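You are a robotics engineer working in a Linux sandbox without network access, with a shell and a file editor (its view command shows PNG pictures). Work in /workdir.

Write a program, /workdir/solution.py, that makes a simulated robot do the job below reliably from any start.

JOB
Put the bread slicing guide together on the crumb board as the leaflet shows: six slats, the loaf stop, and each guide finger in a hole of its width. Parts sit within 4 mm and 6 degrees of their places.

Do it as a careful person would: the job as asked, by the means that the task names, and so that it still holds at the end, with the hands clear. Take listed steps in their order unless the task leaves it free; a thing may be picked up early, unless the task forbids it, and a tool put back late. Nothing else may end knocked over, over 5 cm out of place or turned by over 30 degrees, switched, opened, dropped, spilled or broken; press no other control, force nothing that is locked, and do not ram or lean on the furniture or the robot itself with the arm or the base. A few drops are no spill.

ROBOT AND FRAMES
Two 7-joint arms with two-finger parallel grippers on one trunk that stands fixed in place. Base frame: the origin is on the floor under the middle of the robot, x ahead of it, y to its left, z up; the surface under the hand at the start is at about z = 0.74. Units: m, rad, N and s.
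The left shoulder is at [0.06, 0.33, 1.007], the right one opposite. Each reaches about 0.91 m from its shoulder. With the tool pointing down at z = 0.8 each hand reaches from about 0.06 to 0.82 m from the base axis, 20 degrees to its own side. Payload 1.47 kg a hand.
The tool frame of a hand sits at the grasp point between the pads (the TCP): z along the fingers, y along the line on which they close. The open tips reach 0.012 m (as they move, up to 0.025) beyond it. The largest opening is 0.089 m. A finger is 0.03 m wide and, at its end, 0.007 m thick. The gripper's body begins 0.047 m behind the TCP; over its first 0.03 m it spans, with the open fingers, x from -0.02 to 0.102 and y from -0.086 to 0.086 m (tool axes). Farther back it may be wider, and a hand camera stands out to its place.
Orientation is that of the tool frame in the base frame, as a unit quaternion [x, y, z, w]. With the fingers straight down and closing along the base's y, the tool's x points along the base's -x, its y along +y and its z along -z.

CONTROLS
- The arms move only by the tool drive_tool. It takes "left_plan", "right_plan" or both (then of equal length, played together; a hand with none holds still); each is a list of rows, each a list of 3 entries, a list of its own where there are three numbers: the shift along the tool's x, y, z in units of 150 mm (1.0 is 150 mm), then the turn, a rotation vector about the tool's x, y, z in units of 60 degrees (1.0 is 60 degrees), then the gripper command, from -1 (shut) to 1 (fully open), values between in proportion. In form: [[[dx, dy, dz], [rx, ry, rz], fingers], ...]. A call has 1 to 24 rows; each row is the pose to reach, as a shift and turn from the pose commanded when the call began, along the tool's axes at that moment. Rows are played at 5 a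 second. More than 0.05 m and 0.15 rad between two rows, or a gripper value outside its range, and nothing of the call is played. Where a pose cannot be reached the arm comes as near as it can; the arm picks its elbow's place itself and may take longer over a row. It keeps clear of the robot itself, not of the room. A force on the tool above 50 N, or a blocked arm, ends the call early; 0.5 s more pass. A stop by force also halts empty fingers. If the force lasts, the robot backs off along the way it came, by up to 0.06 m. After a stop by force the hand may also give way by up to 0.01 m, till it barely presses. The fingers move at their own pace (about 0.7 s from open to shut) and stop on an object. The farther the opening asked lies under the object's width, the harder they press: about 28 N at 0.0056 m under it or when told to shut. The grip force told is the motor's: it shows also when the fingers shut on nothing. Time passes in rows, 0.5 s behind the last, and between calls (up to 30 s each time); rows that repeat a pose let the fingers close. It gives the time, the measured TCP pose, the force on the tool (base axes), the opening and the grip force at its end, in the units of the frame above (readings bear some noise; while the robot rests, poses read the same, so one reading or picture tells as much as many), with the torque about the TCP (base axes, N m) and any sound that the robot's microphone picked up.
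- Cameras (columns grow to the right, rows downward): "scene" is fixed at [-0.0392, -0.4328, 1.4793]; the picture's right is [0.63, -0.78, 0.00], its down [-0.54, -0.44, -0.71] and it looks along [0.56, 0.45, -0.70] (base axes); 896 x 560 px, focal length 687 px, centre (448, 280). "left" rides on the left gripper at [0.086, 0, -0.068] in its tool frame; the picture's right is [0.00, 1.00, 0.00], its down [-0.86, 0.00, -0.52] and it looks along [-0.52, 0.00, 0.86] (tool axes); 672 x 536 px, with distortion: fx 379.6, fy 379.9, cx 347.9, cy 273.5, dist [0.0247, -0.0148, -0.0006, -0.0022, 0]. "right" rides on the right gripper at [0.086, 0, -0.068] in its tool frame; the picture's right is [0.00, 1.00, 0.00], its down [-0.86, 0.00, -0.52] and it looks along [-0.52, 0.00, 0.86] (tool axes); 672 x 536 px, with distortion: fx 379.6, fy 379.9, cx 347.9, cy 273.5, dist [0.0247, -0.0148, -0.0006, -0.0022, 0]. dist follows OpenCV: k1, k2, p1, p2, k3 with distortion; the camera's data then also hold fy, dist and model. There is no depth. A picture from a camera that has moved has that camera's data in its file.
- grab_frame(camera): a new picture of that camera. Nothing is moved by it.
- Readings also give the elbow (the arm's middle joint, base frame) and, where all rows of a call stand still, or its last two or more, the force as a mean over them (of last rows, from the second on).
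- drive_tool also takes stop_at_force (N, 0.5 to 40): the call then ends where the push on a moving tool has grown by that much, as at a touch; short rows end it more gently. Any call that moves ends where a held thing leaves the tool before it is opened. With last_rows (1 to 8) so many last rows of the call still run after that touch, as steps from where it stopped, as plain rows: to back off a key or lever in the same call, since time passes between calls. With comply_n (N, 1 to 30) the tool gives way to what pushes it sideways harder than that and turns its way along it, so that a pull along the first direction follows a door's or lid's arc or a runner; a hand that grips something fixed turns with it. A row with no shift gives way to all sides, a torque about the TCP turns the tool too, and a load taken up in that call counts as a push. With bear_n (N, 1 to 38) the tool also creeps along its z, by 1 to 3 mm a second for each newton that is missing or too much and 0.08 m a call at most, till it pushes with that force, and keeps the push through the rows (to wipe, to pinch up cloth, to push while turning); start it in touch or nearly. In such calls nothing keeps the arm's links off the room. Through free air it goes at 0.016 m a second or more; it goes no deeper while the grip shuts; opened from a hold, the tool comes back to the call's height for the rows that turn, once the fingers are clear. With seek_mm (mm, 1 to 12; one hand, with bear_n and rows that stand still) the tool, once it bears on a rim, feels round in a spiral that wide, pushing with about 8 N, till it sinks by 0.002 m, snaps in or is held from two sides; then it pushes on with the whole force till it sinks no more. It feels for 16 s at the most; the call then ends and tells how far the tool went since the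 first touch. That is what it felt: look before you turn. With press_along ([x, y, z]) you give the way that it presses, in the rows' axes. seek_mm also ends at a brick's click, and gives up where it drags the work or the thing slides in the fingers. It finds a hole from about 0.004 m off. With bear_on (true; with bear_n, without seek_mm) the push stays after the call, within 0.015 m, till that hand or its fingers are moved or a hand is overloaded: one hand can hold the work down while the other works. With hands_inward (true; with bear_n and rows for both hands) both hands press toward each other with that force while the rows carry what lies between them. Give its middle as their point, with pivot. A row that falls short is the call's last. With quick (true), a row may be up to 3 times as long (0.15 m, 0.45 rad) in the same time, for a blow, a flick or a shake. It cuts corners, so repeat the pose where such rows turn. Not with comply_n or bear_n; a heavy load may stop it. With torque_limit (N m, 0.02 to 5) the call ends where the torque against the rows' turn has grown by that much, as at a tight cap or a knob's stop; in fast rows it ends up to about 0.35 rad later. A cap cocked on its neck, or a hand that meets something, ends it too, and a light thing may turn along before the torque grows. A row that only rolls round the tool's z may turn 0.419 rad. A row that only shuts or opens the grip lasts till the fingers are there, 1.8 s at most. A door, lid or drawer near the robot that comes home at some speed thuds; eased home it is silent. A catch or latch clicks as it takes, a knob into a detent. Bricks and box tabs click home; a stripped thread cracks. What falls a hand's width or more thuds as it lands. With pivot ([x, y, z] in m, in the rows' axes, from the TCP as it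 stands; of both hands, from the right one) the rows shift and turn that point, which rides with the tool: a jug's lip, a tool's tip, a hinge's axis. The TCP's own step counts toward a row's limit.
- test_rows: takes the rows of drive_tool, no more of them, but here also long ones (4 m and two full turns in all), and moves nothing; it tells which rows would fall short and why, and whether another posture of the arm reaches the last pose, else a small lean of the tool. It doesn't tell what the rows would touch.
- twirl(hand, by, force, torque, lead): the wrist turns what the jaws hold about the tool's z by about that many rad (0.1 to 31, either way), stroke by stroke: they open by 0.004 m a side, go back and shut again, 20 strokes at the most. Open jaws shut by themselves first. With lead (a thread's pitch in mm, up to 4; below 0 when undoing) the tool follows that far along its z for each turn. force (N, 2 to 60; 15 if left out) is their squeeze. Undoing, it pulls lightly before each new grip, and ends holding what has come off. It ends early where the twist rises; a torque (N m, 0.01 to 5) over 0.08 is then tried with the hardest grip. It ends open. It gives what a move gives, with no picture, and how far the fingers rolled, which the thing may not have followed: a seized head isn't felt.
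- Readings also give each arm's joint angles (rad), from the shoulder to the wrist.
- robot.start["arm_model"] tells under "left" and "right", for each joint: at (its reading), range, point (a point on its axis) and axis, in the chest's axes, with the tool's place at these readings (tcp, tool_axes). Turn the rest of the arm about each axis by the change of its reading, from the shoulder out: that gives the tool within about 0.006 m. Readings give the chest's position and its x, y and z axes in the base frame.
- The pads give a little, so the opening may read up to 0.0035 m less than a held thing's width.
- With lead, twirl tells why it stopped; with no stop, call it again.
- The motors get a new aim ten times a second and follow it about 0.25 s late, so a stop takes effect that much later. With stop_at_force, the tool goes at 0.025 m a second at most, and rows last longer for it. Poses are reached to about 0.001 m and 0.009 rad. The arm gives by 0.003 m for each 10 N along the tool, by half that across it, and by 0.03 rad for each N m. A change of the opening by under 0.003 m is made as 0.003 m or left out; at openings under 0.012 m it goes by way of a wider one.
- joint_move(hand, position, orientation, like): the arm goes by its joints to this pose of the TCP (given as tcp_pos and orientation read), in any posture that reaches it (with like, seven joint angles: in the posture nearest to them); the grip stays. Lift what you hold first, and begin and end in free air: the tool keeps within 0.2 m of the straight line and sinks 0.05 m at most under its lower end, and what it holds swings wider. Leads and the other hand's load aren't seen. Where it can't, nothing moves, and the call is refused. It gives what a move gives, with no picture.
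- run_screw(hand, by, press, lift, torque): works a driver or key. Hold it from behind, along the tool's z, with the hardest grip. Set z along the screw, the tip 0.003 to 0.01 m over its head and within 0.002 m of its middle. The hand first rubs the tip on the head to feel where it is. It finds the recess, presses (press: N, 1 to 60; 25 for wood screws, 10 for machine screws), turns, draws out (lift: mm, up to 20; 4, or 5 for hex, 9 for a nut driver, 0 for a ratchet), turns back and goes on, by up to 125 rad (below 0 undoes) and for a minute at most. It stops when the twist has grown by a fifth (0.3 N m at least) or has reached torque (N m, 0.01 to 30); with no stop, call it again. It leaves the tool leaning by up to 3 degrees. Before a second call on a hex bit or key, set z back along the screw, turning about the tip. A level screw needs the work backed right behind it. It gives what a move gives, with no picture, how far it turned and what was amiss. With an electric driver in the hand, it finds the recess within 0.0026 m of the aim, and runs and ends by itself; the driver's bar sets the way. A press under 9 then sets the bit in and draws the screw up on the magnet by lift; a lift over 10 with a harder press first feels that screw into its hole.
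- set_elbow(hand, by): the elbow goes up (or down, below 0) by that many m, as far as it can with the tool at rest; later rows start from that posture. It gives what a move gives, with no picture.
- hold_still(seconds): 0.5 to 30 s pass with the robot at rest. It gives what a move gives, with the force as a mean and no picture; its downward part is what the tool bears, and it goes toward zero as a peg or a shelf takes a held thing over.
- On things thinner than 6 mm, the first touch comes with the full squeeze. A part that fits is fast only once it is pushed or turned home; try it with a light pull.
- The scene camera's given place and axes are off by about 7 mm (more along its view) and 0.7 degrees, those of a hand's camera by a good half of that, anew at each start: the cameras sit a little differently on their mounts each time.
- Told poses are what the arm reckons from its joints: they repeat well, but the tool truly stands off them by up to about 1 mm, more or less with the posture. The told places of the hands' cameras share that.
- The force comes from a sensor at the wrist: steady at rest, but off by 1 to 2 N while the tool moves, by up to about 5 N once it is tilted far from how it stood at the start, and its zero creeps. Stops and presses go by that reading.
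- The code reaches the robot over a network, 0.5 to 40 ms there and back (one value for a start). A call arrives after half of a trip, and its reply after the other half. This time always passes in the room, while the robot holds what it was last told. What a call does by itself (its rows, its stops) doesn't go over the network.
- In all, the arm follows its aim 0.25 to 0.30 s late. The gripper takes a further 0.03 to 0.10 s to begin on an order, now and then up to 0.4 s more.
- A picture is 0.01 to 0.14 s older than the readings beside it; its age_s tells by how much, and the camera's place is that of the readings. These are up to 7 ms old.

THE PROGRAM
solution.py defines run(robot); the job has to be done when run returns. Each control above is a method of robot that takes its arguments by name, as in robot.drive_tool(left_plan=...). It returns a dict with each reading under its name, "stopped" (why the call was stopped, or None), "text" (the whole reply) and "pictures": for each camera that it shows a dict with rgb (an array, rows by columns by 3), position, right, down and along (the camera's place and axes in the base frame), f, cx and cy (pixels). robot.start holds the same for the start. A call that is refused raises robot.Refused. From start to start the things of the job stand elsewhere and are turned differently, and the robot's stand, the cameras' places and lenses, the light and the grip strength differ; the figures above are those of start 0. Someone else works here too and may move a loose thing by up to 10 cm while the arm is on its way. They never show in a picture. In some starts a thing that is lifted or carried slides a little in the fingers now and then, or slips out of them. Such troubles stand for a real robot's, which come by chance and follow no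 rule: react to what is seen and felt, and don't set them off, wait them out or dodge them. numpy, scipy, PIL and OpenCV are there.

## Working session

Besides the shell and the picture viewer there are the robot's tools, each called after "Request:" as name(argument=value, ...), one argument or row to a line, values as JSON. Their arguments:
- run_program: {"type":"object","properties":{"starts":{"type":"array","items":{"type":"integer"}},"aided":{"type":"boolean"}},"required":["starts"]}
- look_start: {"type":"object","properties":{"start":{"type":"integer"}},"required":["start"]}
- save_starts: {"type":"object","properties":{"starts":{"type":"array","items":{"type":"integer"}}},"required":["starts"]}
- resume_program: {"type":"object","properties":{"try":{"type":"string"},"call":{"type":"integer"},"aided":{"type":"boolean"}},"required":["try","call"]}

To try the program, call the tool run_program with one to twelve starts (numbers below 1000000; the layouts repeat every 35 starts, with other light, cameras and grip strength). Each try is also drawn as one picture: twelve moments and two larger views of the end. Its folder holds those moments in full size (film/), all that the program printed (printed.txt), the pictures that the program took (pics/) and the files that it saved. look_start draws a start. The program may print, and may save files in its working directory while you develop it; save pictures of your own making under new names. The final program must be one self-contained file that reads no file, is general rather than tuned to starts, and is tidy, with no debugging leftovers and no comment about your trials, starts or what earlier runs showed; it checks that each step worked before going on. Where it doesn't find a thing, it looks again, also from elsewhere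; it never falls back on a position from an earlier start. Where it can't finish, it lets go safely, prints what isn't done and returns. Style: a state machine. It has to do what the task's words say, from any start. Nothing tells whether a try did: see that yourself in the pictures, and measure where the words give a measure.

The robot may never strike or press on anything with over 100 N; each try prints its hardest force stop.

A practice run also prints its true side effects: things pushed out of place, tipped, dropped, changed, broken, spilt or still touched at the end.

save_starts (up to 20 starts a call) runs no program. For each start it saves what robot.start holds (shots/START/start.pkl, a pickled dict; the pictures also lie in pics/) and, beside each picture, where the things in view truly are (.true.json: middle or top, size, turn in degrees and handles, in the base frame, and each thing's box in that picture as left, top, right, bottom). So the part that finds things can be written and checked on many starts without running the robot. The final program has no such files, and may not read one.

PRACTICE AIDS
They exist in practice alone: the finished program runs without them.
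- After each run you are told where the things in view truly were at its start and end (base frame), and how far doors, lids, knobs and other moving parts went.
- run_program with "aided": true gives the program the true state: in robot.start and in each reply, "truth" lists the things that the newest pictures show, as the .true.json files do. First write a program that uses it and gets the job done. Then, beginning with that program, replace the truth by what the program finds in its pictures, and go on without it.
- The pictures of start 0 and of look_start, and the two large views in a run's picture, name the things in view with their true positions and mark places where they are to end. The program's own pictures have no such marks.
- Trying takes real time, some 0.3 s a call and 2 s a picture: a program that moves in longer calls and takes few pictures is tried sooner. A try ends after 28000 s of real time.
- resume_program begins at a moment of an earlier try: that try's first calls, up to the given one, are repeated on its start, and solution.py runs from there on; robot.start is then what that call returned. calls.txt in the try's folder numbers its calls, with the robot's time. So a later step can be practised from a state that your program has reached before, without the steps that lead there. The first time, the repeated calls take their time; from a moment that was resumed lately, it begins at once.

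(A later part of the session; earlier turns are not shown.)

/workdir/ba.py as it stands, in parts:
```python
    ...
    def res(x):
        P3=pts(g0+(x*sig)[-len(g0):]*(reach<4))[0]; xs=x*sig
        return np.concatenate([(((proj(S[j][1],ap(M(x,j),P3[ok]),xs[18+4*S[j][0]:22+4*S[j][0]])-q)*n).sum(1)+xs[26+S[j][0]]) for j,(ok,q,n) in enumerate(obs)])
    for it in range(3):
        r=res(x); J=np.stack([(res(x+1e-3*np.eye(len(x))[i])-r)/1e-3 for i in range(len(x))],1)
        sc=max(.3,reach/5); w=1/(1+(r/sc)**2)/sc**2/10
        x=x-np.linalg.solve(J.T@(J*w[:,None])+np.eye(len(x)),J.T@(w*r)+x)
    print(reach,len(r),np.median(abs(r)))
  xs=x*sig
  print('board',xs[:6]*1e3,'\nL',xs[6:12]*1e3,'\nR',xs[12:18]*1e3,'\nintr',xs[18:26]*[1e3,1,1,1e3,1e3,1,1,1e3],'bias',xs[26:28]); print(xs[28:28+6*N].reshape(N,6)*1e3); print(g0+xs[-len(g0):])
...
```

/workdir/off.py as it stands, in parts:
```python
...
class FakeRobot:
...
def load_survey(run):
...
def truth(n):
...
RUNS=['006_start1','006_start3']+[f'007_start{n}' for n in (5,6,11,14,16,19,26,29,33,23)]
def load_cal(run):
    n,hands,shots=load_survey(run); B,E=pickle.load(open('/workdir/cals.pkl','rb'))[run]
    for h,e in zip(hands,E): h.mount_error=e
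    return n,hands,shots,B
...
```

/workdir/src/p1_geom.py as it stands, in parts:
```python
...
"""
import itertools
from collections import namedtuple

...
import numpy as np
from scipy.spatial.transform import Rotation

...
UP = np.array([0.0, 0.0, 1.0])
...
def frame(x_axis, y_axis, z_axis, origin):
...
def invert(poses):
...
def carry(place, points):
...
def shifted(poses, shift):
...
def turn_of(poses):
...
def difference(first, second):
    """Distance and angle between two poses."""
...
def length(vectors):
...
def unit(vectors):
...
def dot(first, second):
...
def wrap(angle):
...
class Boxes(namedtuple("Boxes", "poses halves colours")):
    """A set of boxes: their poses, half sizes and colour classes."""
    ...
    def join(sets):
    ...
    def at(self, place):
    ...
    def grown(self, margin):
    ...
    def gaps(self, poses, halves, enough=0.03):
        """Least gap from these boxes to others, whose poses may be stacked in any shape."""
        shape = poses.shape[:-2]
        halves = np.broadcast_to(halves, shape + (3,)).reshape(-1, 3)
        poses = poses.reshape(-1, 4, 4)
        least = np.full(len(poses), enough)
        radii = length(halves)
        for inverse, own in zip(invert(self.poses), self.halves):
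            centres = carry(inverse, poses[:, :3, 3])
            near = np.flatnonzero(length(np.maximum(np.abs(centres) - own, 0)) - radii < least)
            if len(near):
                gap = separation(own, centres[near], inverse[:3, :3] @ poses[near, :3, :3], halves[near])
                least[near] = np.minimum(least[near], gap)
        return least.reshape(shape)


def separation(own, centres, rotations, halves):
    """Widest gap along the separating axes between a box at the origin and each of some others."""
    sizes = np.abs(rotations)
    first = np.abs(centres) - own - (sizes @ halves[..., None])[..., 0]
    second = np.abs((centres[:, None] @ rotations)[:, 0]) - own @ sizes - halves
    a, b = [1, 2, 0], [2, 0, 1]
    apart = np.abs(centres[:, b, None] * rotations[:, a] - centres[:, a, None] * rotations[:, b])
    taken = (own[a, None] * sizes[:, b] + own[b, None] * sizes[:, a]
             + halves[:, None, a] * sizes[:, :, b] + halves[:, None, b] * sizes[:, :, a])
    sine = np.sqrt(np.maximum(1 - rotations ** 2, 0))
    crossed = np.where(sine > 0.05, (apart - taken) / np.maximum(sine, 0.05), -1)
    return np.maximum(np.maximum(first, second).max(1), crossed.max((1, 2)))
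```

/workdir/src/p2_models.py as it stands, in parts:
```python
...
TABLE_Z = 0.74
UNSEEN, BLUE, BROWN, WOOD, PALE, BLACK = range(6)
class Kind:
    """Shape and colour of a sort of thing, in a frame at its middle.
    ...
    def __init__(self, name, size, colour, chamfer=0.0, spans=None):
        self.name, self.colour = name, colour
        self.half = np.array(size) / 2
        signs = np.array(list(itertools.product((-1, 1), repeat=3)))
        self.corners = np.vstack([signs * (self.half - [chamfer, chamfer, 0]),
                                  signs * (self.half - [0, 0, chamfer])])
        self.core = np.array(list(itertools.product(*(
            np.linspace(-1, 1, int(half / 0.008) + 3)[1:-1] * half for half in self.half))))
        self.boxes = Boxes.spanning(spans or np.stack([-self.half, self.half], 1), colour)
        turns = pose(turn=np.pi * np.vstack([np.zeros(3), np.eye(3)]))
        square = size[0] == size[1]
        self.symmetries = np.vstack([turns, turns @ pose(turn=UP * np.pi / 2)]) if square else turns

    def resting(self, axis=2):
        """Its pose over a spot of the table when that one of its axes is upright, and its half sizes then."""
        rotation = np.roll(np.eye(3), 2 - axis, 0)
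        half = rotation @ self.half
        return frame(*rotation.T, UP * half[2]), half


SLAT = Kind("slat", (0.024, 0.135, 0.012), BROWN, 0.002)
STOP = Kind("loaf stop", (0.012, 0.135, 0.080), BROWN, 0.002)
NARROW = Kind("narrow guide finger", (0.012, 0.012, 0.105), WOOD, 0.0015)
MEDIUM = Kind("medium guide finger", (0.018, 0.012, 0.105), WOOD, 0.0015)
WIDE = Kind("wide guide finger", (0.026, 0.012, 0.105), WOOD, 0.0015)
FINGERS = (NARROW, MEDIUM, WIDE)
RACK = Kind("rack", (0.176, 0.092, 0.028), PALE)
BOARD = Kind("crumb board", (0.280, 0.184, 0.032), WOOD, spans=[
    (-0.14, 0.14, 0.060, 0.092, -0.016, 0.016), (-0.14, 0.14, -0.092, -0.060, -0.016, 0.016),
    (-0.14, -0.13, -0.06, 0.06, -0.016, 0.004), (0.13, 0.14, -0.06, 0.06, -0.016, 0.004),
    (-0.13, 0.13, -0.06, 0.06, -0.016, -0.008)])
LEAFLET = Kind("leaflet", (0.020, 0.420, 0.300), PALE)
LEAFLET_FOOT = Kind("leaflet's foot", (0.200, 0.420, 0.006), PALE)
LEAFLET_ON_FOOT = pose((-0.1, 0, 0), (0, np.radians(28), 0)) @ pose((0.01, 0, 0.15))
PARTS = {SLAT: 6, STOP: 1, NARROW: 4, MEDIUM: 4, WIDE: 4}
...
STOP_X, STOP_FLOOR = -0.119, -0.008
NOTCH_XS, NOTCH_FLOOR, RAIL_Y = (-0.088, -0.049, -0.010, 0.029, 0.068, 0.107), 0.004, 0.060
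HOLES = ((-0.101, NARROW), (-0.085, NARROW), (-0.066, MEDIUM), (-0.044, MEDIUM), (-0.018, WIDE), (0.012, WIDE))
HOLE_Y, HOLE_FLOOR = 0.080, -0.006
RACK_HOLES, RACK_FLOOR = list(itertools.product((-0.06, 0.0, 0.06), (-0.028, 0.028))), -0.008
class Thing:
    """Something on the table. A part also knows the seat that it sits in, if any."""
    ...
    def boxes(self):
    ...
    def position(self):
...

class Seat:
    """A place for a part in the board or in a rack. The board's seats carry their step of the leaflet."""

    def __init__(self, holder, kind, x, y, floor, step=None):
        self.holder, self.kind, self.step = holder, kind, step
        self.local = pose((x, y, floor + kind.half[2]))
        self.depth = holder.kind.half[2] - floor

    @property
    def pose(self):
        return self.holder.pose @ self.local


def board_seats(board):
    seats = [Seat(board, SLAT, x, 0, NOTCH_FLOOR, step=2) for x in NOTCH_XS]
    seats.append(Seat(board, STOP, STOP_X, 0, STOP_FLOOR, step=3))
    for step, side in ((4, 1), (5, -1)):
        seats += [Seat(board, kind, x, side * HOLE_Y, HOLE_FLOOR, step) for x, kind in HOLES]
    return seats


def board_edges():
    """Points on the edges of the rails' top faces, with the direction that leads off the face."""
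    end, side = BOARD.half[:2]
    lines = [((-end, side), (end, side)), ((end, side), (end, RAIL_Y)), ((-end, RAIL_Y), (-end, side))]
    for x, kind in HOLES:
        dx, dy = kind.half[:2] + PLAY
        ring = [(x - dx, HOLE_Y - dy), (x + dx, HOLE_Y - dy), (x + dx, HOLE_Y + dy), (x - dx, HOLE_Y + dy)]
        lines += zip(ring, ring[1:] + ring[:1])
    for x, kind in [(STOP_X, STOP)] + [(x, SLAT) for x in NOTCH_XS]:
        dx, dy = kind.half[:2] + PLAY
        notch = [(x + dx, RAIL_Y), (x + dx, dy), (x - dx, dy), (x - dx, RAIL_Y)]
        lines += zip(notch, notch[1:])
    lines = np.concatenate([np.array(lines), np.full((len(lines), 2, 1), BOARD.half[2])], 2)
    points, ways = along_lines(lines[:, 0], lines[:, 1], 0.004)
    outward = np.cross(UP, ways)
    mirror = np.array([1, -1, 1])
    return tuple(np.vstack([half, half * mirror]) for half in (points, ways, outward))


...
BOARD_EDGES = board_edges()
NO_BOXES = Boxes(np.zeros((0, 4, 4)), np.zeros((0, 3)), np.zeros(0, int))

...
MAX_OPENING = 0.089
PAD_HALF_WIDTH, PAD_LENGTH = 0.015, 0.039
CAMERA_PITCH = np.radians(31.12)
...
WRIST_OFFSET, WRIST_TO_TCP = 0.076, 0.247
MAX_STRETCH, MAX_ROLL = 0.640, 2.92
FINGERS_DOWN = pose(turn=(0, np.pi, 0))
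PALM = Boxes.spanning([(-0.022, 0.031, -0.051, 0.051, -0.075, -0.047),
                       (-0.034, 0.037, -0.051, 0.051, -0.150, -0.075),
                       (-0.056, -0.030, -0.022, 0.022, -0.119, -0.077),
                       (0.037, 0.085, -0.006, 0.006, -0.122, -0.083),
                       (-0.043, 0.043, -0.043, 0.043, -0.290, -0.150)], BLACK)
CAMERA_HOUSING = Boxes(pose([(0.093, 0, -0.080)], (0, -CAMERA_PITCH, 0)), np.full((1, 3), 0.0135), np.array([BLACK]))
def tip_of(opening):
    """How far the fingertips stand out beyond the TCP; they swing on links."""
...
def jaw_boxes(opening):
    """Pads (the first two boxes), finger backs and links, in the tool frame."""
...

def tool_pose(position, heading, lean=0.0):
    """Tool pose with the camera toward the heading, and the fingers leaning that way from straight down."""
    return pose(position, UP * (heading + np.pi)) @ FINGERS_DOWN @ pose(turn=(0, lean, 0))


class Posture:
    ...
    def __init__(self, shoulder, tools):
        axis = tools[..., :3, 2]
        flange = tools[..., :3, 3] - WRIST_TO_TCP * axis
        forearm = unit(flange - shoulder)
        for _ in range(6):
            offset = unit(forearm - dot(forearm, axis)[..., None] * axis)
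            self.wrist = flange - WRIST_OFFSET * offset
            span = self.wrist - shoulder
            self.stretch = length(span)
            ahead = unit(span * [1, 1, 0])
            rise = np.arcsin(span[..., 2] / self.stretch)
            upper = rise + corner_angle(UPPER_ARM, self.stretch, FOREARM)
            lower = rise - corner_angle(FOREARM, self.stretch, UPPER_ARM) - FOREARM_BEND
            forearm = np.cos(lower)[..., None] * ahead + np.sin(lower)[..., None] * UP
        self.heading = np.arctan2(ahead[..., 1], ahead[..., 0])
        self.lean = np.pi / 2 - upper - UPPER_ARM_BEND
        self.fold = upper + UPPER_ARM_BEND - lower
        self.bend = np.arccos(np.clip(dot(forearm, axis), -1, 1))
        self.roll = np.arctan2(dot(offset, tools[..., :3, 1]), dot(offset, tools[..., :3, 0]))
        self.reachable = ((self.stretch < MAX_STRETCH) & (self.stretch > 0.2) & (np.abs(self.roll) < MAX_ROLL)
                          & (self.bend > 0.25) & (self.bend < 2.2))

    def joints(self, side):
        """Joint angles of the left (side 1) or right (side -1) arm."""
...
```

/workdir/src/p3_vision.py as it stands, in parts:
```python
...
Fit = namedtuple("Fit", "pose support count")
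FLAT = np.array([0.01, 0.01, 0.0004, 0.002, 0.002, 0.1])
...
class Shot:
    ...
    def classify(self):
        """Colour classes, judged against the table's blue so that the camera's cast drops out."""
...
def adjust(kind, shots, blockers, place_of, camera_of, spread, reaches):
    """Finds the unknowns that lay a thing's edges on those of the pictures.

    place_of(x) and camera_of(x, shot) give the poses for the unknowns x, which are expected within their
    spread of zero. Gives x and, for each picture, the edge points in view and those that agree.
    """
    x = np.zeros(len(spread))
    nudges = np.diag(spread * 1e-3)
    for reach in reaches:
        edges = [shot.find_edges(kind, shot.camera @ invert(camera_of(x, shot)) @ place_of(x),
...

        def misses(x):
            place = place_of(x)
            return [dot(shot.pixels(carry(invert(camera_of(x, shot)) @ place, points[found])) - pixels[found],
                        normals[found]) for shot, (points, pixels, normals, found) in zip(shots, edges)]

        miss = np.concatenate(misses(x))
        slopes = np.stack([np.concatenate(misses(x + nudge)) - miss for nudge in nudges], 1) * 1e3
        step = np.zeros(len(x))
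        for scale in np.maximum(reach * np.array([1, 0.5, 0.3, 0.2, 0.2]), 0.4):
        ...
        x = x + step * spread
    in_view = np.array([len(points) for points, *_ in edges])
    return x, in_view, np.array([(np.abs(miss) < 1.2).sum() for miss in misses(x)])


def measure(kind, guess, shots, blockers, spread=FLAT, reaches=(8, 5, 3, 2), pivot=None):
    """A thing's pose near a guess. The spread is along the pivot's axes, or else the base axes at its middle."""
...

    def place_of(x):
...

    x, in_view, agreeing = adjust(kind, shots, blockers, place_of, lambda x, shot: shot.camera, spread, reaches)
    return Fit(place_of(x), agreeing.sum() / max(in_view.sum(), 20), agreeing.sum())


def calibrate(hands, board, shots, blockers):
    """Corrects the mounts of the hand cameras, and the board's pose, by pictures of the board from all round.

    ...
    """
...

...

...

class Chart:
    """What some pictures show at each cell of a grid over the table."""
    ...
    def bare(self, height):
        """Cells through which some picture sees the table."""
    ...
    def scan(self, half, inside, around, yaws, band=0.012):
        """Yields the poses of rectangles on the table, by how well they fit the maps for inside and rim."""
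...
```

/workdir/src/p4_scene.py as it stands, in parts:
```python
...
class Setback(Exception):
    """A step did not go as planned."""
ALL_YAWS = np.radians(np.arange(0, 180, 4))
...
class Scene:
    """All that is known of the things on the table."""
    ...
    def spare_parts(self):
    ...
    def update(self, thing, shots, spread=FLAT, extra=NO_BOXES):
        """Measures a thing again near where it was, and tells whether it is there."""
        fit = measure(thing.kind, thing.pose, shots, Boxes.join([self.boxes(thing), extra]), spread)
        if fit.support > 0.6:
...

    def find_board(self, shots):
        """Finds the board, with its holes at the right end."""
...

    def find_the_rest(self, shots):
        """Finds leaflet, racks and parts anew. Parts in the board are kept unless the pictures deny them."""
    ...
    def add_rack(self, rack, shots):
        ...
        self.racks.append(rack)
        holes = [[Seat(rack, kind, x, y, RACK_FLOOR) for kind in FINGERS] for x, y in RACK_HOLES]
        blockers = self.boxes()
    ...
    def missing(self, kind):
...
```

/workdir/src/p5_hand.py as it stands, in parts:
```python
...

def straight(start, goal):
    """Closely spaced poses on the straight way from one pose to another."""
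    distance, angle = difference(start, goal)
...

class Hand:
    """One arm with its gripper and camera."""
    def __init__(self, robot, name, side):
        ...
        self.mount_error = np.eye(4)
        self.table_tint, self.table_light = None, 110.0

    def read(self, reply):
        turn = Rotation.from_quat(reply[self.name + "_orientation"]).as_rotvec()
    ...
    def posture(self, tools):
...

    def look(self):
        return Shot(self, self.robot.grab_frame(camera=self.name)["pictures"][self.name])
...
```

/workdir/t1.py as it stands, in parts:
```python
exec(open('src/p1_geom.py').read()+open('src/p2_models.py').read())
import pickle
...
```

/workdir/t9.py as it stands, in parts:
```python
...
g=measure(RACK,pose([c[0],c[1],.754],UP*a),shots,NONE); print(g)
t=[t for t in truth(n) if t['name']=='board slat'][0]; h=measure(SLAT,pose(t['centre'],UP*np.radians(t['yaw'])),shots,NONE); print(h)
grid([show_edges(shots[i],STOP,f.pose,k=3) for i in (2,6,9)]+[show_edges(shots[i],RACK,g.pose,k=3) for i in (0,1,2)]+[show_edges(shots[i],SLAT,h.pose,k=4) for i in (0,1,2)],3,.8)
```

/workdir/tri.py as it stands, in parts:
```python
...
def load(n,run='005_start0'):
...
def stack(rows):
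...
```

View /workdir/pics/r.png

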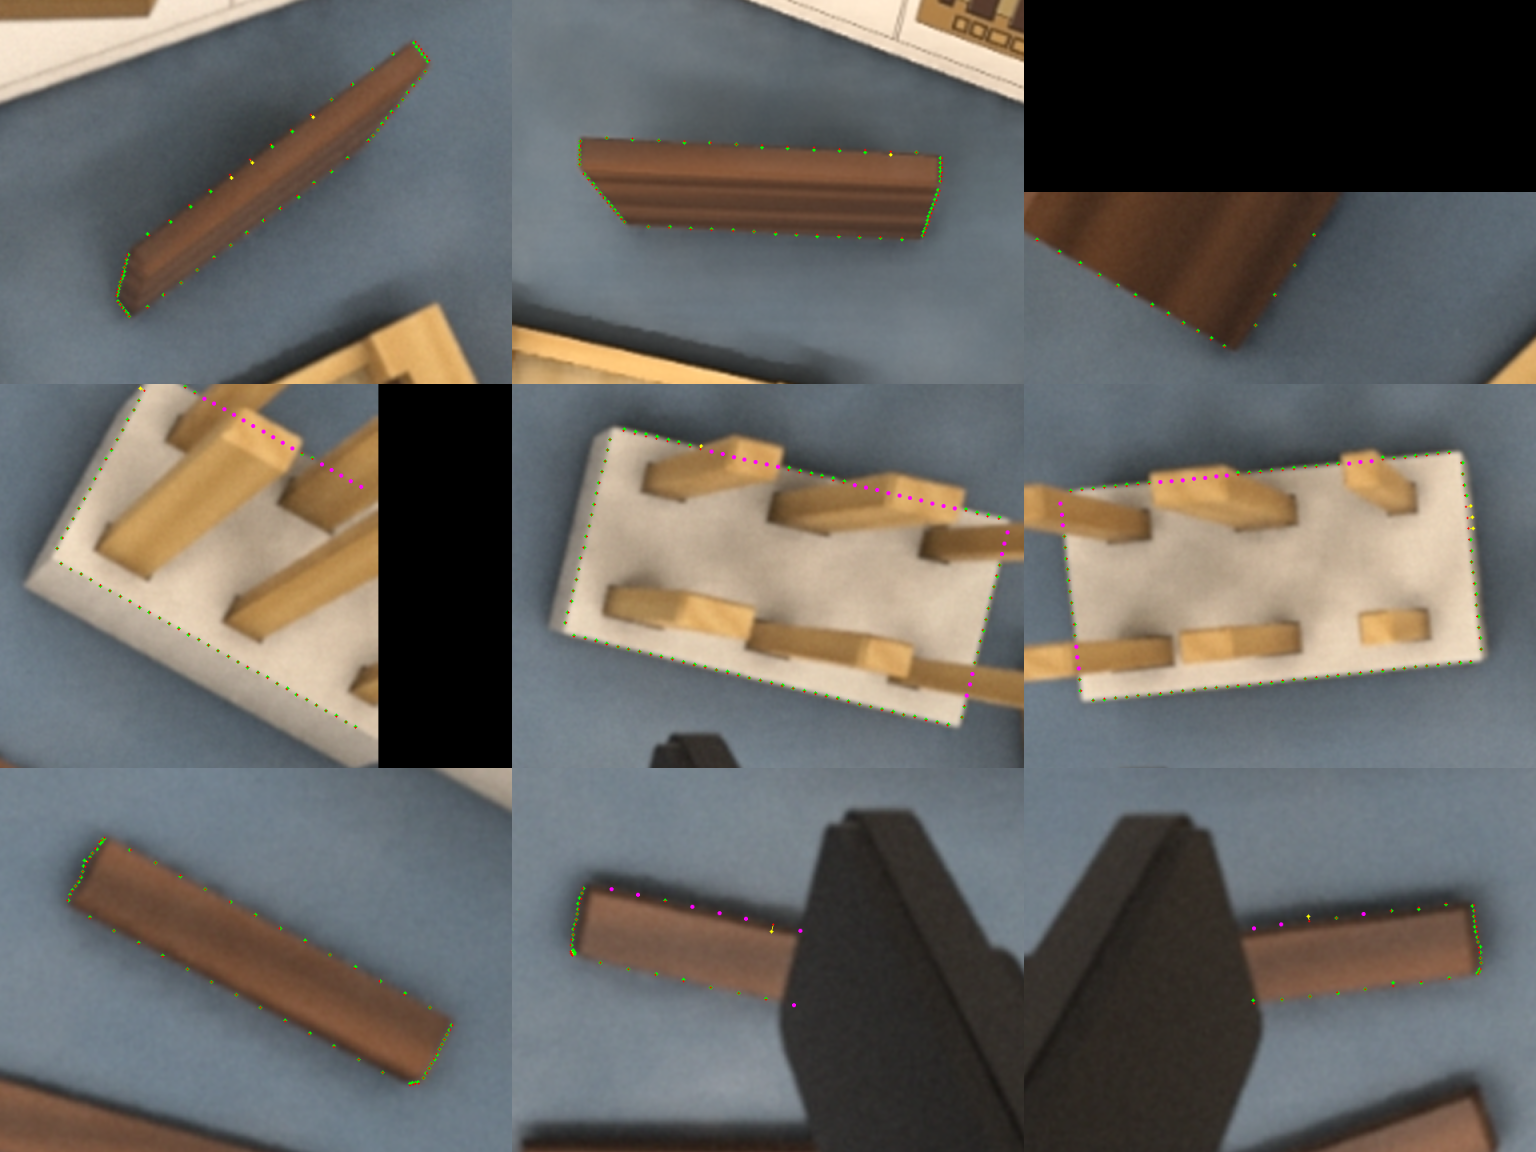

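```bash
cd /workdir && python - <<'EOF'
s=open('src/p3_vision.py').read()
a=s.index('def calibrate('); b=s.index('class Chart')
s=s[:a]+'''def calibration(hands, guess, shots):
    """Fits the board's pose and the mounts of the hand cameras to pictures of the board from all round.

    Gives the board's fit and the error of each mount.
    """
    spread = np.concatenate([FLAT] + [[0.004] * 3 + [0.012] * 3] * len(hands)
                            + [[0.0004] * 3 + [0.0008] * 3] * len(shots))

    def part(x, index):
        return pose(x[6 * index:6 * index + 3], x[6 * index + 3:6 * index + 6])

    def camera_of(x, shot):
        return shot.told @ part(x, 1 + len(hands) + shots.index(shot)) @ part(x, 1 + hands.index(shot.hand))

    x, in_view, agreeing = adjust(BOARD, shots, NO_BOXES, lambda x: guess @ part(x, 0), camera_of,
                                  spread, (14, 10, 6, 4, 2, 2))
    fit = Fit(guess @ part(x, 0), agreeing / max(in_view, 20), agreeing)
    return fit, [part(x, 1 + index) for index in range(len(hands))]


'''+s[b:]
s=s.replace('''    in_view = np.array([len(points) for points, *_ in edges])
    return x, in_view, np.array([(np.abs(miss) < 1.2).sum() for miss in misses(x)])
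''','''    return x, sum(len(points) for points, *_ in edges), (np.abs(misses(x)) < 1.2).sum()
''')
s=s.replace('''            return [dot(shot.pixels(carry(invert(camera_of(x, shot)) @ place, points[found])) - pixels[found],
                        normals[found]) for shot, (points, pixels, normals, found) in zip(shots, edges)]

        miss = np.concatenate(misses(x))
        slopes = np.stack([np.concatenate(misses(x + nudge)) - miss for nudge in nudges], 1) * 1e3
''','''            return np.concatenate([
                dot(shot.pixels(carry(invert(camera_of(x, shot)) @ place, points)) - pixels, normals)[found]
                for shot, (points, pixels, normals, found) in zip(shots, edges)])

        miss = misses(x)
        slopes = np.stack([misses(x + nudge) - miss for nudge in nudges], 1) * 1e3
''')
s=s.replace("Gives x and, for each picture, the edge points in view and those that agree.","Gives x, the number of edge points in view and the number of those that agree.")
s=s.replace("return Fit(place_of(x), agreeing.sum() / max(in_view.sum(), 20), agreeing.sum())","return Fit(place_of(x), agreeing / max(in_view, 20), agreeing)")
open('src/p3_vision.py','w').write(s)

s=open('src/p2_models.py').read()
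s=s.replace('''        return frame(*rotation.T, UP * half[2]), half
''','''        return frame(*rotation.T, UP * half[2]), half

    def levelled(self, place):
        """The pose at which it rests on the table, if this one is close to it; else the pose as it is."""
        axis = np.abs(place[2, :3]).argmax()
        tilt = np.cross(place[:3, axis] * np.sign(place[2, axis]), UP)
        rise = TABLE_Z + self.half[axis] - place[2, 3]
        if length(tilt) > 0.04 or abs(rise) > 0.003:
            return place
        return frame(*(pose(turn=tilt) @ place)[:3, :3].T, place[:3, 3] + UP * rise)
''')
a=s.index('class Seat:'); b=s.index('def board_edges')
s=s[:a]+'''class Seat:
    """A place for a part: in the board (with its step of the leaflet), in a rack or on the table.

    The part stands there with the given axis upright, on a floor that lies some depth under the holder's top.
    """

    def __init__(self, holder, kind, floor, step=None, axis=2):
        self.holder, self.kind, self.step, self.axis = holder, kind, step, axis
        self.local = floor @ kind.resting(axis)[0]
        self.depth = holder.kind.half[2] - floor[2, 3]

    @property
    def pose(self):
        return self.holder.pose @ self.local


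def board_seats(board):
    seats = [Seat(board, SLAT, pose((x, 0, NOTCH_FLOOR)), step=2) for x in NOTCH_XS]
    seats.append(Seat(board, STOP, pose((STOP_X, 0, STOP_FLOOR)), step=3))
    for step, side in ((4, 1), (5, -1)):
        seats += [Seat(board, kind, pose((x, side * HOLE_Y, HOLE_FLOOR)), step) for x, kind in HOLES]
    return seats


'''+s[b:]
s=s.replace('''NO_BOXES = Boxes(''','''TABLE = Thing(Kind("table", (3.0, 3.0, 0.1), BLUE), pose(UP * (TABLE_Z - 0.05)))
NO_BOXES = Boxes(''')
s=s.replace('''        self.core = np.array(list(itertools.product(*(
            np.linspace(-1, 1, int(half / 0.008) + 3)[1:-1] * half for half in self.half))))
''','''        self.core = np.array(list(itertools.product(*(
            np.linspace(-half, half, min(int(half / 0.008), 8) + 3)[1:-1] for half in self.half))))
''')
s=s.replace('''        self.heading = np.arctan2(ahead[..., 1], ahead[..., 0])
''','''        hinge = unit(np.cross(forearm, axis))
        self.forearm = frame(np.cross(hinge, forearm), hinge, forearm, self.wrist - 0.06 * forearm)
        self.heading = np.arctan2(ahead[..., 1], ahead[..., 0])
''')
s=s.replace('''        self.reachable = ((self.stretch < MAX_STRETCH) & (self.stretch > 0.2) & (np.abs(self.roll) < MAX_ROLL)
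                          & (self.bend > 0.25) & (self.bend < 2.2))
''','''
    def reachable(self, slack=0.0):
        """Whether the arm gets there, with a slack from 0 to 1 left to the limits of its joints."""
        return ((self.stretch < MAX_STRETCH - 0.004 * slack) & (self.stretch > 0.2)
                & (np.abs(self.roll) < MAX_ROLL - 0.15 * slack) & (self.bend > 0.2 + 0.1 * slack) & (self.bend < 2.2))
''')
s=s.replace("MAX_STRETCH, MAX_ROLL = 0.640, 2.92\n","MAX_STRETCH, MAX_ROLL = 0.645, 2.95\nFOREARM_HALF = np.array([0.05, 0.08, 0.11])\n")
s=s.replace('''def tool_pose(''','''def hand_boxes(opening):
    """The whole hand, in the tool frame, with some room round all that lies behind the fingers."""
    jaws = jaw_boxes(opening)
    return Boxes.join([jaws.grown(np.repeat([0, 0.001], [4, 6])[:, None]), PALM.grown(0.003), CAMERA_HOUSING.grown(0.003)])


def tool_pose(''')
open('src/p2_models.py','w').write(s)

s=open('src/p1_geom.py').read()
s=s.replace('''        least = np.full(len(poses), enough)
        radii = length(halves)
        for inverse, own in zip(invert(self.poses), self.halves):
''','''        least = np.full(len(poses), enough)
        radii = length(halves)
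        for inverse, own in zip(invert(self.poses), self.halves):
''')
s=s.replace('''

def separation(''','''
    def clearance(self, body, places):
        """Least gap from these boxes to a body of boxes, for each of its places."""
        return self.gaps(places[..., None, :, :] @ body.poses, body.halves).min(-1)

    def lowest(self, places):
        """Height of the lowest corner, for each of the places."""
        poses = places[..., None, :, :] @ self.poses
        return (poses[..., 2, 3] - dot(np.abs(poses[..., 2, :3]), self.halves)).min(-1)


def separation(''')
s=s.replace("import itertools\n","import functools\nimport itertools\n").replace("from scipy.spatial","from scipy.optimize import linear_sum_assignment\nfrom scipy.spatial")
open('src/p1_geom.py','w').write(s)

s=open('src/p4_scene.py').read()
a=s.index('    def find_board('); b=s.index('    def find_the_rest')
s=s[:a]+'''    def board_guesses(self, shots):
        """Rough poses of the board, with either end ahead."""
        chart, (stance, half) = Chart(shots), BOARD.resting()
        top = 2 * half[2]
        for spot in chart.scan(half, chart.share(top, (WOOD, BROWN), (BLUE,)), chart.bare(top), ALL_YAWS):
            return [spot @ stance @ pose(turn=UP * yaw) for yaw in (0, np.pi)]
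        raise Setback("the crumb board is not to be seen")

    def find_board(self, shots):
        seated = [(part.kind, part.seat.local) for part in self.parts if part.seat in self.seats]
        fits = []
        for guess in self.board_guesses(shots):
            for reaches in ((12, 8, 5), (5, 3, 2)):
                blockers = Boxes.join([NO_BOXES] + [kind.boxes.at(guess @ local) for kind, local in seated])
                fit = measure(BOARD, BOARD.levelled(guess), shots, blockers, reaches=reaches)
                guess = fit.pose
            fits.append(fit)
        best = max(fits, key=lambda fit: fit.support)
        if best.support < 0.6:
            raise Setback("the crumb board cannot be made out")
        self.move(self.board, best.pose)

'''+s[b:]
s=s.replace("fit = measure(thing.kind, thing.pose, shots,","fit = measure(thing.kind, thing.kind.levelled(thing.pose), shots,")
s=s.replace("Seat(rack, kind, x, y, RACK_FLOOR)","Seat(rack, kind, pose((x, y, RACK_FLOOR)))")
open('src/p4_scene.py','w').write(s)
EOF
mv src/p5_hand.py src/p6_hand.py
cat > src/p5_plan.py <<'EOF'


# ---------------------------------------------------------------- planning

TRAVEL_Z = 0.875
HOVER = 0.008
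RELEASE_ROOM = 0.008
LEAST_GAP = 0.0012
MAX_TILT = np.radians(62)

Grasps = namedtuple("Grasps", "poses widths patches costs")
Move = namedtuple("Move", "hand part pick opening grasp width seat cost")


@functools.lru_cache(maxsize=None)
def grasps_for(kind, axis):
    """Ways to hold a part from above while it stands with that axis upright, as tool poses in its own frame.

    With each go the width between the pads, the middle of their patch on the part, and a cost.
    """
    stance, half = kind.resting(axis)
    pad = np.array(list(itertools.product(np.arange(-9.5, 10) / 10 * PAD_HALF_WIDTH, [0],
                                          np.arange(-25.5, 0) / 26 * PAD_LENGTH)))
    cell = 2 * PAD_HALF_WIDTH * PAD_LENGTH / len(pad)
    sets = []
    for heading in np.pi / 2 * np.arange(4):
        ahead = np.array([np.cos(heading), np.sin(heading), 0])
        width, span = 2 * np.abs(np.cross(UP, ahead)) @ half, np.abs(ahead) @ half
        if width > MAX_OPENING - RELEASE_ROOM:
            continue
        offsets = np.arange(-12, 13) * max(0.002, span / 8)
        lean, depth, offset = np.array(list(itertools.product(
            np.radians(np.arange(-30, 61, 10)), (0.0085, 0.013, 0.019, 0.026), offsets))).T
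        height = 2 * half[2] - depth + PAD_HALF_WIDTH * np.abs(np.sin(lean))
        tips = tool_pose(offset[:, None] * ahead + height[:, None] * UP, heading, lean)
        tips = invert(stance) @ tips
        points = pad @ np.swapaxes(tips[:, :3, :3], 1, 2) + tips[:, None, :3, 3]
        touching = (np.abs(points) < kind.half - 0.0005).all(2)
        area = np.maximum(touching.sum(1), 0.1) * cell
        patches = (points * touching[..., None]).sum(1) * cell / area[:, None]
        poses = tips @ pose(-UP * tip_of(width))
        costs = (0.4 * np.abs(lean) + 0.8 * np.maximum(-lean, 0) + 60e-6 / area
                 + 8 * length((patches @ stance[:3, :3].T)[:, :2]) + 4 * np.abs(offset))
        behind = Boxes(*(field[4:] for field in hand_boxes(width + 0.004)))
        good = (area > 45e-6) & (depth < 2 * half[2] - 0.002) & (kind.boxes.clearance(behind, poses) > 0)
        sets.append([field[good] for field in (poses, np.full(len(poses), width), patches, costs)])
    return Grasps(*(np.concatenate(field) for field in zip(*sets)))


def yaw_and_tilt(tool):
    """Splits a tool's turn away from fingers down into a turn about the vertical and a tilt."""
    turn = tool @ invert(FINGERS_DOWN)
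    yaw = np.arctan2(turn[1, 0] - turn[0, 1], turn[0, 0] + turn[1, 1])
    return yaw, turn_of(pose(turn=-UP * yaw) @ turn)


def straight(start, goal):
    """Closely spaced poses on the straight way from one pose to another."""
    distance, angle = difference(start, goal)
    shares = np.linspace(0, 1, int(max(distance / 0.008, angle / 0.04)) + 2)[:, None]
    turns = pose(turn=shares * turn_of(invert(start) @ goal))
    return shifted(start @ turns, shares * (goal[:3, 3] - start[:3, 3]))


def drawn_in(hand, tools):
    """The poses, moved level toward the shoulder where the arm is too short for them."""
    for _ in range(4):
        span = (hand.posture(tools).wrist - hand.shoulder) * [1, 1, 1]
        level = span * [1, 1, 0]
        excess = length(level) - np.sqrt(np.maximum((MAX_STRETCH - 0.001) ** 2 - span[..., 2] ** 2, 0))
        tools = shifted(tools, -np.maximum(excess, 0)[..., None] * unit(level))
    return tools


def free_room(hand, tools, body, obstacles):
    """Least gap from the obstacles to hand and forearm, for each of the tool poses."""
    return np.minimum(obstacles.clearance(body, tools), obstacles.gaps(hand.posture(tools).forearm, FOREARM_HALF))


def route(hand, start, goal, body, obstacles):
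    """A clear way in three legs (up, across, down) for a body of boxes on the tool, or None."""
    (first_yaw, first_tilt), (last_yaw, last_tilt) = yaw_and_tilt(start), yaw_and_tilt(goal)
    turn = wrap(last_yaw - first_yaw)
    share = np.linspace(0, 1, 64)[:, None]
    bulge = np.sin(np.pi * share)
    line = start[:3, 3] + share * (goal[:3, 3] - start[:3, 3])
    tilts = first_tilt + share * (last_tilt - first_tilt)
    for height, detour, sweep in itertools.product(TRAVEL_Z + np.array([0, 0.05, -0.04, -0.08]), (0, 0.5, 1),
                                                   (turn, turn - np.copysign(2 * np.pi, turn))):
        places = line + 0.1 * detour * bulge * unit((hand.shoulder - line) * [1, 1, 0])
        across = (pose(places, UP * (first_yaw + share * sweep)) @ pose(turn=tilts * (1 - detour * bulge))
                  @ FINGERS_DOWN)
        across[:, 2, 3] += np.maximum(height - body.lowest(across), 0)
        legs = [drawn_in(hand, leg) for leg in (straight(start, across[0]), across, straight(across[-1], goal))]
        path = np.concatenate(legs)
        if hand.posture(path).reachable().all():
            aside = np.minimum(*(length((path - end)[:, :2, 3]) + 0.1 * difference(end, path)[1] for end in (start, goal)))
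            if (free_room(hand, path, body, obstacles) > np.minimum(0.0005 + 0.4 * aside, 0.012)).all():
                return legs
    return None


def over_seat(seat, tools):
    """From the tool poses at which a part sits in a seat, those at which it hovers over it."""
    return shifted(tools, UP * (seat.depth + HOVER))


def out_of_place(part, tools):
    """From the tool poses at which a part is gripped, those at which it has just been lifted free."""
    return shifted(tools, UP * ((part.seat.depth if part.seat else 0) + HOVER))


def before_grip(part, tool, opening):
    """The pose over a grip at which the fingertips are still clear of the part."""
    top = part.position[2] + np.abs(part.pose[2, :3]) @ part.kind.half
    return shifted(tool, UP * max(top + 0.012 - jaw_boxes(opening).lowest(tool), 0))


def loaded(kind, grasp, width):
    """Boxes of a hand with a part in it."""
    return Boxes.join([hand_boxes(width), kind.boxes.at(invert(grasp))])


class Planner:
    """Chooses which part goes next, by which hand and which grasp."""

    # Turns (yaw, roll) of the tool against a part's faces. Being light, the part follows the closing jaws.
    SQUARE = np.zeros((1, 2))
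    ASKEW = np.radians(list(itertools.product((0, -10, 10, -20, 20, -30, 30), (0, -10, 10))))

    def __init__(self, scene, hands):
        self.scene, self.hands = scene, hands

    def obstacles(self, hand, *left_out):
        others = [PALM.grown(0.04).at(other.home) for other in self.hands if other is not hand]
        return Boxes.join([self.scene.boxes(*left_out), TABLE.boxes] + others)

    def due_seats(self):
        """The open seats of the leaflet's first unfinished step. A row of fingers grows without gaps."""
        open_seats = self.scene.open_seats()
        row = [seat for seat in self.scene.seats if seat.step == open_seats[0].step]
        taken = [index for index, seat in enumerate(row) if seat not in open_seats]
        return [seat for index, seat in enumerate(row) if seat in open_seats and (
            seat.kind not in FINGERS or not taken or index - 1 in taken or index + 1 in taken)]

    def next_move(self):
        """A move that seats a part, or else one that lays a part where it can be gripped better."""
        pairs = self.ranked_pairs()
        for skews in (self.SQUARE, self.ASKEW):
            for part, seat in pairs:
                move = self.best_move(part, seat, skews)
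                if move:
                    return move
        for skews in (self.SQUARE, self.ASKEW):
            for part, seat in pairs:
                move = self.relay(part, seat, skews)
                if move:
                    return move
        raise Setback("no way was found to bring the next part to its seat")

    def ranked_pairs(self):
        """Parts and due seats, first those pairs that leave the arms' reach enough for the other seats."""
        due, ranked = self.due_seats(), []
        for kind in dict.fromkeys(seat.kind for seat in due):
            seats = [seat for seat in self.scene.open_seats() if seat.kind is kind]
            parts = [part for part in self.scene.spare_parts() if part.kind is kind]
            costs = np.array([[self.rough_cost(part, seat) for seat in seats] for part in parts])
            for (row, part), (column, seat) in itertools.product(enumerate(parts), enumerate(seats)):
                if seat in due:
                    rest = np.delete(np.delete(costs, row, 0), column, 1)
                    total = costs[row, column] + rest[linear_sum_assignment(rest)].sum()
                    regret = total - costs[linear_sum_assignment(costs)].sum()
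                    ranked.append((regret + 0.1 * costs[row, column] + part.failures, part, seat))
        return [(part, seat) for _, part, seat in sorted(ranked, key=lambda entry: entry[0])]

    def rough_cost(self, part, seat):
        return min([5.0] + [self.candidates(hand, part, seat, self.SQUARE)[0].min(initial=5.0) for hand in self.hands])

    def candidates(self, hand, part, seat, skews):
        """Costs, grasp numbers and tool poses for the grip, of all that the arm reaches at both ends."""
        grasps = grasps_for(seat.kind, seat.axis)
        places = seat.pose @ grasps.poses
        numbers = np.flatnonzero(hand.reaches(places) & hand.reaches(over_seat(seat, places)))
        sides = part.pose @ part.kind.symmetries[:, None]
        picks = (sides @ grasps.poses[numbers]).reshape(-1, 4, 4)
        patches = (sides @ pose(grasps.patches[numbers]))[..., :3, 3].reshape(-1, 3)
        numbers = np.tile(numbers, len(sides))
        steep = picks[:, 2, 2] < -np.cos(MAX_TILT)
        picks, patches, numbers = picks[steep], patches[steep], numbers[steep]
        found = []
        for yaw, roll in skews[:1] if part.seat else skews:
            turn = pose(turn=UP * yaw) @ pose(turn=roll * unit(np.cross(picks[:, :3, 1], UP)))
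            tools = pose(patches) @ turn @ pose(-patches) @ picks
            good = hand.reaches(tools) & hand.reaches(out_of_place(part, tools))
            costs = (grasps.costs[numbers] + 0.3 * np.arccos(-tools[:, 2, 2].clip(-1, 1)) + 2 * abs(yaw) + 3 * abs(roll)
                     + hand.strain(tools) + hand.strain(places[numbers]))
            found.append((costs[good], numbers[good], tools[good]))
        return [np.concatenate(field) for field in zip(*found)]

    def best_move(self, part, seat, skews):
        moves = [self.move_by(hand, part, seat, skews) for hand in self.hands]
        return min(filter(None, moves), key=lambda move: move.cost, default=None)

    def move_by(self, hand, part, seat, skews):
        """The cheapest clear way for one hand to bring a part to a seat, or None."""
        grasps, others = grasps_for(seat.kind, seat.axis), self.obstacles(hand, part)
        if self.scene.boxes(part, seat.holder).gaps(seat.pose, seat.kind.half) < LEAST_GAP:
            return None
        costs, numbers, picks = self.candidates(hand, part, seat, skews)
        tries = 0
        for batch in np.array_split(np.argsort(costs), len(costs) // 300 + 1):
            moves = []
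            for width in np.unique(grasps.widths[numbers[batch]]):
                chosen = batch[grasps.widths[numbers[batch]] == width]
                room = self.room_to_release(hand, seat.pose @ grasps.poses[numbers[chosen]], width, others)
                chosen, room = chosen[room > LEAST_GAP], room[room > LEAST_GAP]
                openings, pick_room = self.room_to_grip(hand, part, picks[chosen], width, others)
                tight = 0.0006 / room + 0.0006 / np.maximum(pick_room, 1e-6)
                moves += [Move(hand, part, invert(part.pose) @ picks[index], opening, grasps.poses[numbers[index]],
                               width, seat, costs[index] + extra)
                          for index, opening, gap, extra in zip(chosen, openings, pick_room, tight) if gap > LEAST_GAP]
            for move in sorted(moves, key=lambda move: move.cost)[:4]:
                if self.has_route(move, others):
                    return move
                tries += 1
            if tries > 12:
                break
        return None

    @staticmethod
    def room_to_release(hand, tools, width, others):
        return np.minimum(free_room(hand, tools, hand_boxes(width), others),
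                          others.clearance(hand_boxes(width + RELEASE_ROOM), tools))

    @staticmethod
    def room_to_grip(hand, part, tools, width, others):
        """For each tool pose the best opening to come down with, and the gap that it leaves."""
        openings = np.minimum(width + np.array([0.020, 0.014, 0.009, 0.030, 0.042]), MAX_OPENING)
        everything = Boxes.join([others, part.boxes])
        rooms = np.array([everything.clearance(jaw_boxes(opening), tools) for opening in openings])
        best = np.minimum(rooms, 0.005).argmax(0)
        return openings[best], np.minimum(rooms.max(0), free_room(hand, tools, hand_boxes(width), others))

    def has_route(self, move, others):
        hand, part, pick = move.hand, move.part, move.part.pose @ move.pick
        return (route(hand, out_of_place(part, pick), over_seat(move.seat, move.seat.pose @ move.grasp),
                      loaded(part.kind, move.grasp, move.width), others)
                and route(hand, hand.home, before_grip(part, pick, move.opening), hand_boxes(move.opening),
                          self.obstacles(hand)))

    def relay(self, part, seat, skews):
        return None
EOF
python - <<'EOF'
s=open('/workdir/src/p2_models.py').read()
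s=s.replace("FINGERS_DOWN @ pose(turn=(0, lean, 0))","FINGERS_DOWN @ pose(turn=np.multiply.outer(lean, (0, 1, 0)))")
open('/workdir/src/p2_models.py','w').write(s)
s=open('/workdir/src/p6_hand.py').read()
a=s.index('def straight('); b=s.index('class Hand')
s=s[:a]+s[b:]
s=s.replace('''        self.table_tint, self.table_light = None, 110.0
''','''        self.table_tint, self.table_light = None, 110.0
        self.home = self.viewpoint(0.50, 0.45 * side)
''')
s=s.replace('''    def look(self):''','''    def reaches(self, tools):
        return self.posture(tools).reachable(slack=1)

    def strain(self, tools):
        """A cost that grows as the arm nears its full stretch."""
        return 4 * np.maximum(self.posture(tools).stretch - 0.6, 0)

    def heading_to(self, x, y):
        return np.arctan2(y - self.shoulder[1], x - self.shoulder[0])

    def viewpoint(self, x, y, heading=None):
        """The tool pose at which the camera looks straight down from high over a spot."""
        tool = tool_pose((0, 0, 0), self.heading_to(x, y) if heading is None else heading, CAMERA_PITCH)
        return shifted(tool, [x, y, 1.16] - (tool @ self.told_mount)[:3, 3])

    def look(self):''')
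open('/workdir/src/p6_hand.py','w').write(s)
EOF
cat > t7.py <<'EOF'
from off import *
out={}; leaf={}
for run in RUNS:
    n,hands,shots=load_survey(run); t=time.time()
    sc=Scene(); res=[calibration(hands,g,shots) for g in sc.board_guesses(shots[:8])]
    fit,E=max(res,key=lambda r:r[0].support)
    for h,e in zip(hands,E): h.mount_error=e
    for s in shots: s.classify()
    sc.board.pose=fit.pose; t1=time.time()
    sc.find_the_rest(shots)
    T=truth(n); errs=[]
    for tt in T:
        c=[p for p in sc.parts+[sc.board] if p.kind.name==tt['name'].replace('board slat','slat')]
        p=min(c,key=lambda p:length(p.position-tt['centre']),default=None)
        errs.append(99 if p is None else length(p.position-tt['centre'])*1e3)
    print(n,['%.2f'%r[0].support for r in res],len(sc.racks),[sc.missing(k) for k in PARTS],'maxerr %.1f'%max(errs),'%.1f %.1f s'%(t1-t,time.time()-t1),'min support %.2f'%min(p.fit.support for p in sc.parts if hasattr(p,'fit')))
    out[run]=(fit.pose,E); leaf[n]=sc.fixtures[0].pose
pickle.dump(out,open('cals.pkl','wb')); pickle.dump(leaf,open('leaflets.pkl','wb'))
EOF
python t7.py
cat >> off.py <<'EOF'
KN={'board slat':SLAT,'loaf stop':STOP,'narrow guide finger':NARROW,'medium guide finger':MEDIUM,'wide guide finger':WIDE,'crumb board':BOARD}
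def true_scene(n):
    r=FakeRobot(n); hands=[Hand(r,'left',1),Hand(r,'right',-1)]; sc=Scene(); T=truth(n)
    P=lambda t:pose(t['centre'],UP*np.radians(t['yaw']))
    sc.board.pose=[P(t) for t in T if t['name']=='crumb board'][0]
    sc.parts=[Thing(KN[t['name']],P(t)) for t in T if t['name'] in('board slat','loaf stop')]
    L=[t for t in T if 'narrow' in t['name'] and t['centre'][1]>0.05]; R=[t for t in T if 'finger' in t['name'] and t['centre'][1]<0.05]
    a=np.radians(L[0]['yaw']); c=np.mean([t['centre'] for t in L],0)-.06*np.array([np.cos(a),np.sin(a),0]); d=np.mean([t['centre'] for t in R],0)
    for c,a,kinds in((c,a,(WIDE,MEDIUM,MEDIUM,WIDE,NARROW,NARROW)),(d,np.radians(R[0]['yaw']),(NARROW,MEDIUM,WIDE,NARROW,WIDE,MEDIUM))):
        rack=Thing(RACK,pose([c[0],c[1],.754],UP*a)); sc.racks.append(rack)
        for (x,y),k in zip(RACK_HOLES,kinds):
            s=Seat(rack,k,pose((x,y,RACK_FLOOR))); sc.rack_seats.append(s); sc.parts.append(Thing(k,s.pose,s))
    foot=pickle.load(open('/workdir/leaflets.pkl','rb')).get(n)
    if foot is None:
        front=max(carry(p.pose,p.kind.corners)[:,0].max() for p in sc.parts+sc.racks+[sc.board] if abs(p.position[1])<.27)
        foot=pose((front+.115,0,.743))
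    sc.fixtures=[Thing(LEAFLET_FOOT,foot),Thing(LEAFLET,foot@LEAFLET_ON_FOOT)]
    return sc,hands
EOF
cat > t10.py <<'EOF'
from off import *
t=time.time()
for k in PARTS: print(k.name,len(grasps_for(k,2).poses),end='; ')
print(time.time()-t)
for n in map(int,sys.argv[1:]):
    sc,hands=true_scene(n); pl=Planner(sc,hands); t=time.time(); o=[]
    while sc.open_seats():
        try: m=pl.next_move()
        except Setback as e: o.append('FAIL '+str([(s.kind.name,s.step) for s in pl.due_seats()])+str([p.position[:2].round(3) for p in sc.spare_parts() if p.kind in [s.kind for s in pl.due_seats()]])); break
        pick=m.part.pose@m.pick; lean=np.degrees(np.arccos(-(m.seat.pose@m.grasp)[2,2].clip(-1,1)))
        skew=min(difference(m.pick,s@m.grasp)[1] for s in m.part.kind.symmetries)
        o.append('%s%s%.0f'%(m.part.kind.name[0],m.hand.name[0].upper(),lean)+('*%.0f'%np.degrees(skew) if skew>.01 else '')+('' if m.seat.step else '(relay)'))
        m.part.pose,m.part.seat=m.seat.pose,(m.seat if m.seat.holder is not TABLE else None)
    print(n,'%.0fs'%(time.time()-t),*o,flush=True)
EOF
timeout 500 python t10.py 0 1 5 6
```

```text
1 ['0.57', '0.99'] 2 [0, 0, 0, 0, 0] maxerr 0.9 3.0 4.8 s min support 0.88
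3 ['0.57', '1.00'] 2 [0, 0, 0, 0, 0] maxerr 1.0 3.0 4.9 s min support 0.89
5 ['0.57', '1.00'] 2 [0, 0, 0, 0, 0] maxerr 0.9 3.1 4.9 s min support 0.80
6 ['0.98', '0.55'] 2 [0, 0, 0, 0, 0] maxerr 1.1 3.0 4.9 s min support 0.94
11 ['0.56', '0.99'] 2 [0, 0, 0, 0, 0] maxerr 0.9 3.1 4.9 s min support 0.88
14 ['0.58', '0.99'] 2 [0, 0, 0, 0, 0] maxerr 1.0 3.0 5.1 s min support 0.89
16 ['0.99', '0.59'] 2 [0, 0, 0, 0, 0] maxerr 1.4 3.0 5.2 s min support 0.82
19 ['0.57', '1.00'] 2 [0, 0, 0, 0, 0] maxerr 1.0 3.0 5.3 s min support 0.92
26 ['0.57', '0.99'] 2 [0, 0, 0, 0, 0] maxerr 1.6 3.0 5.3 s min support 0.88
29 ['0.99', '0.57'] 2 [0, 0, 0, 0, 0] maxerr 0.9 3.0 4.7 s min support 0.90
33 ['0.99', '0.56'] 2 [0, 0, 0, 0, 0] maxerr 0.8 3.0 4.6 s min support 0.93
23 ['0.56', '1.00'] 2 [0, 0, 0, 0, 0] maxerr 1.2 3.0 4.7 s min support 0.89
slat 324; loaf stop 1382; narrow guide finger 2128; medium guide finger 2336; wide guide finger 2590; 0.6365437507629395
0 24s sL0 sL10 sR10 sL10 sR10 sR10 lL0 wR0 wR0 mR0 mR0 nR0 nR0 wL0 wL0 mL0 mL0 nL0 nL0
1 12s sL0 sL10 sL10 sL10 sL10 sR10 lL20*10 wL0 mL0 mL0 wL0 nL0 nL0 wR0 wR10 mR20 mR30 nL40 nL20
5 16s sR0 sL10 sR50 sL10 sR10 sL40*10 lR0 wR0 wR0 mL0 mL0 nL0 nL0 wL0 wL0 mR0 mR0 nR0 nR0
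6 3s sR0 sL10 sR10 sL10 FAIL [('slat', 2), ('slat', 2)][array([0.889, 0.277]), array([ 0.85 , -0.383])]
```

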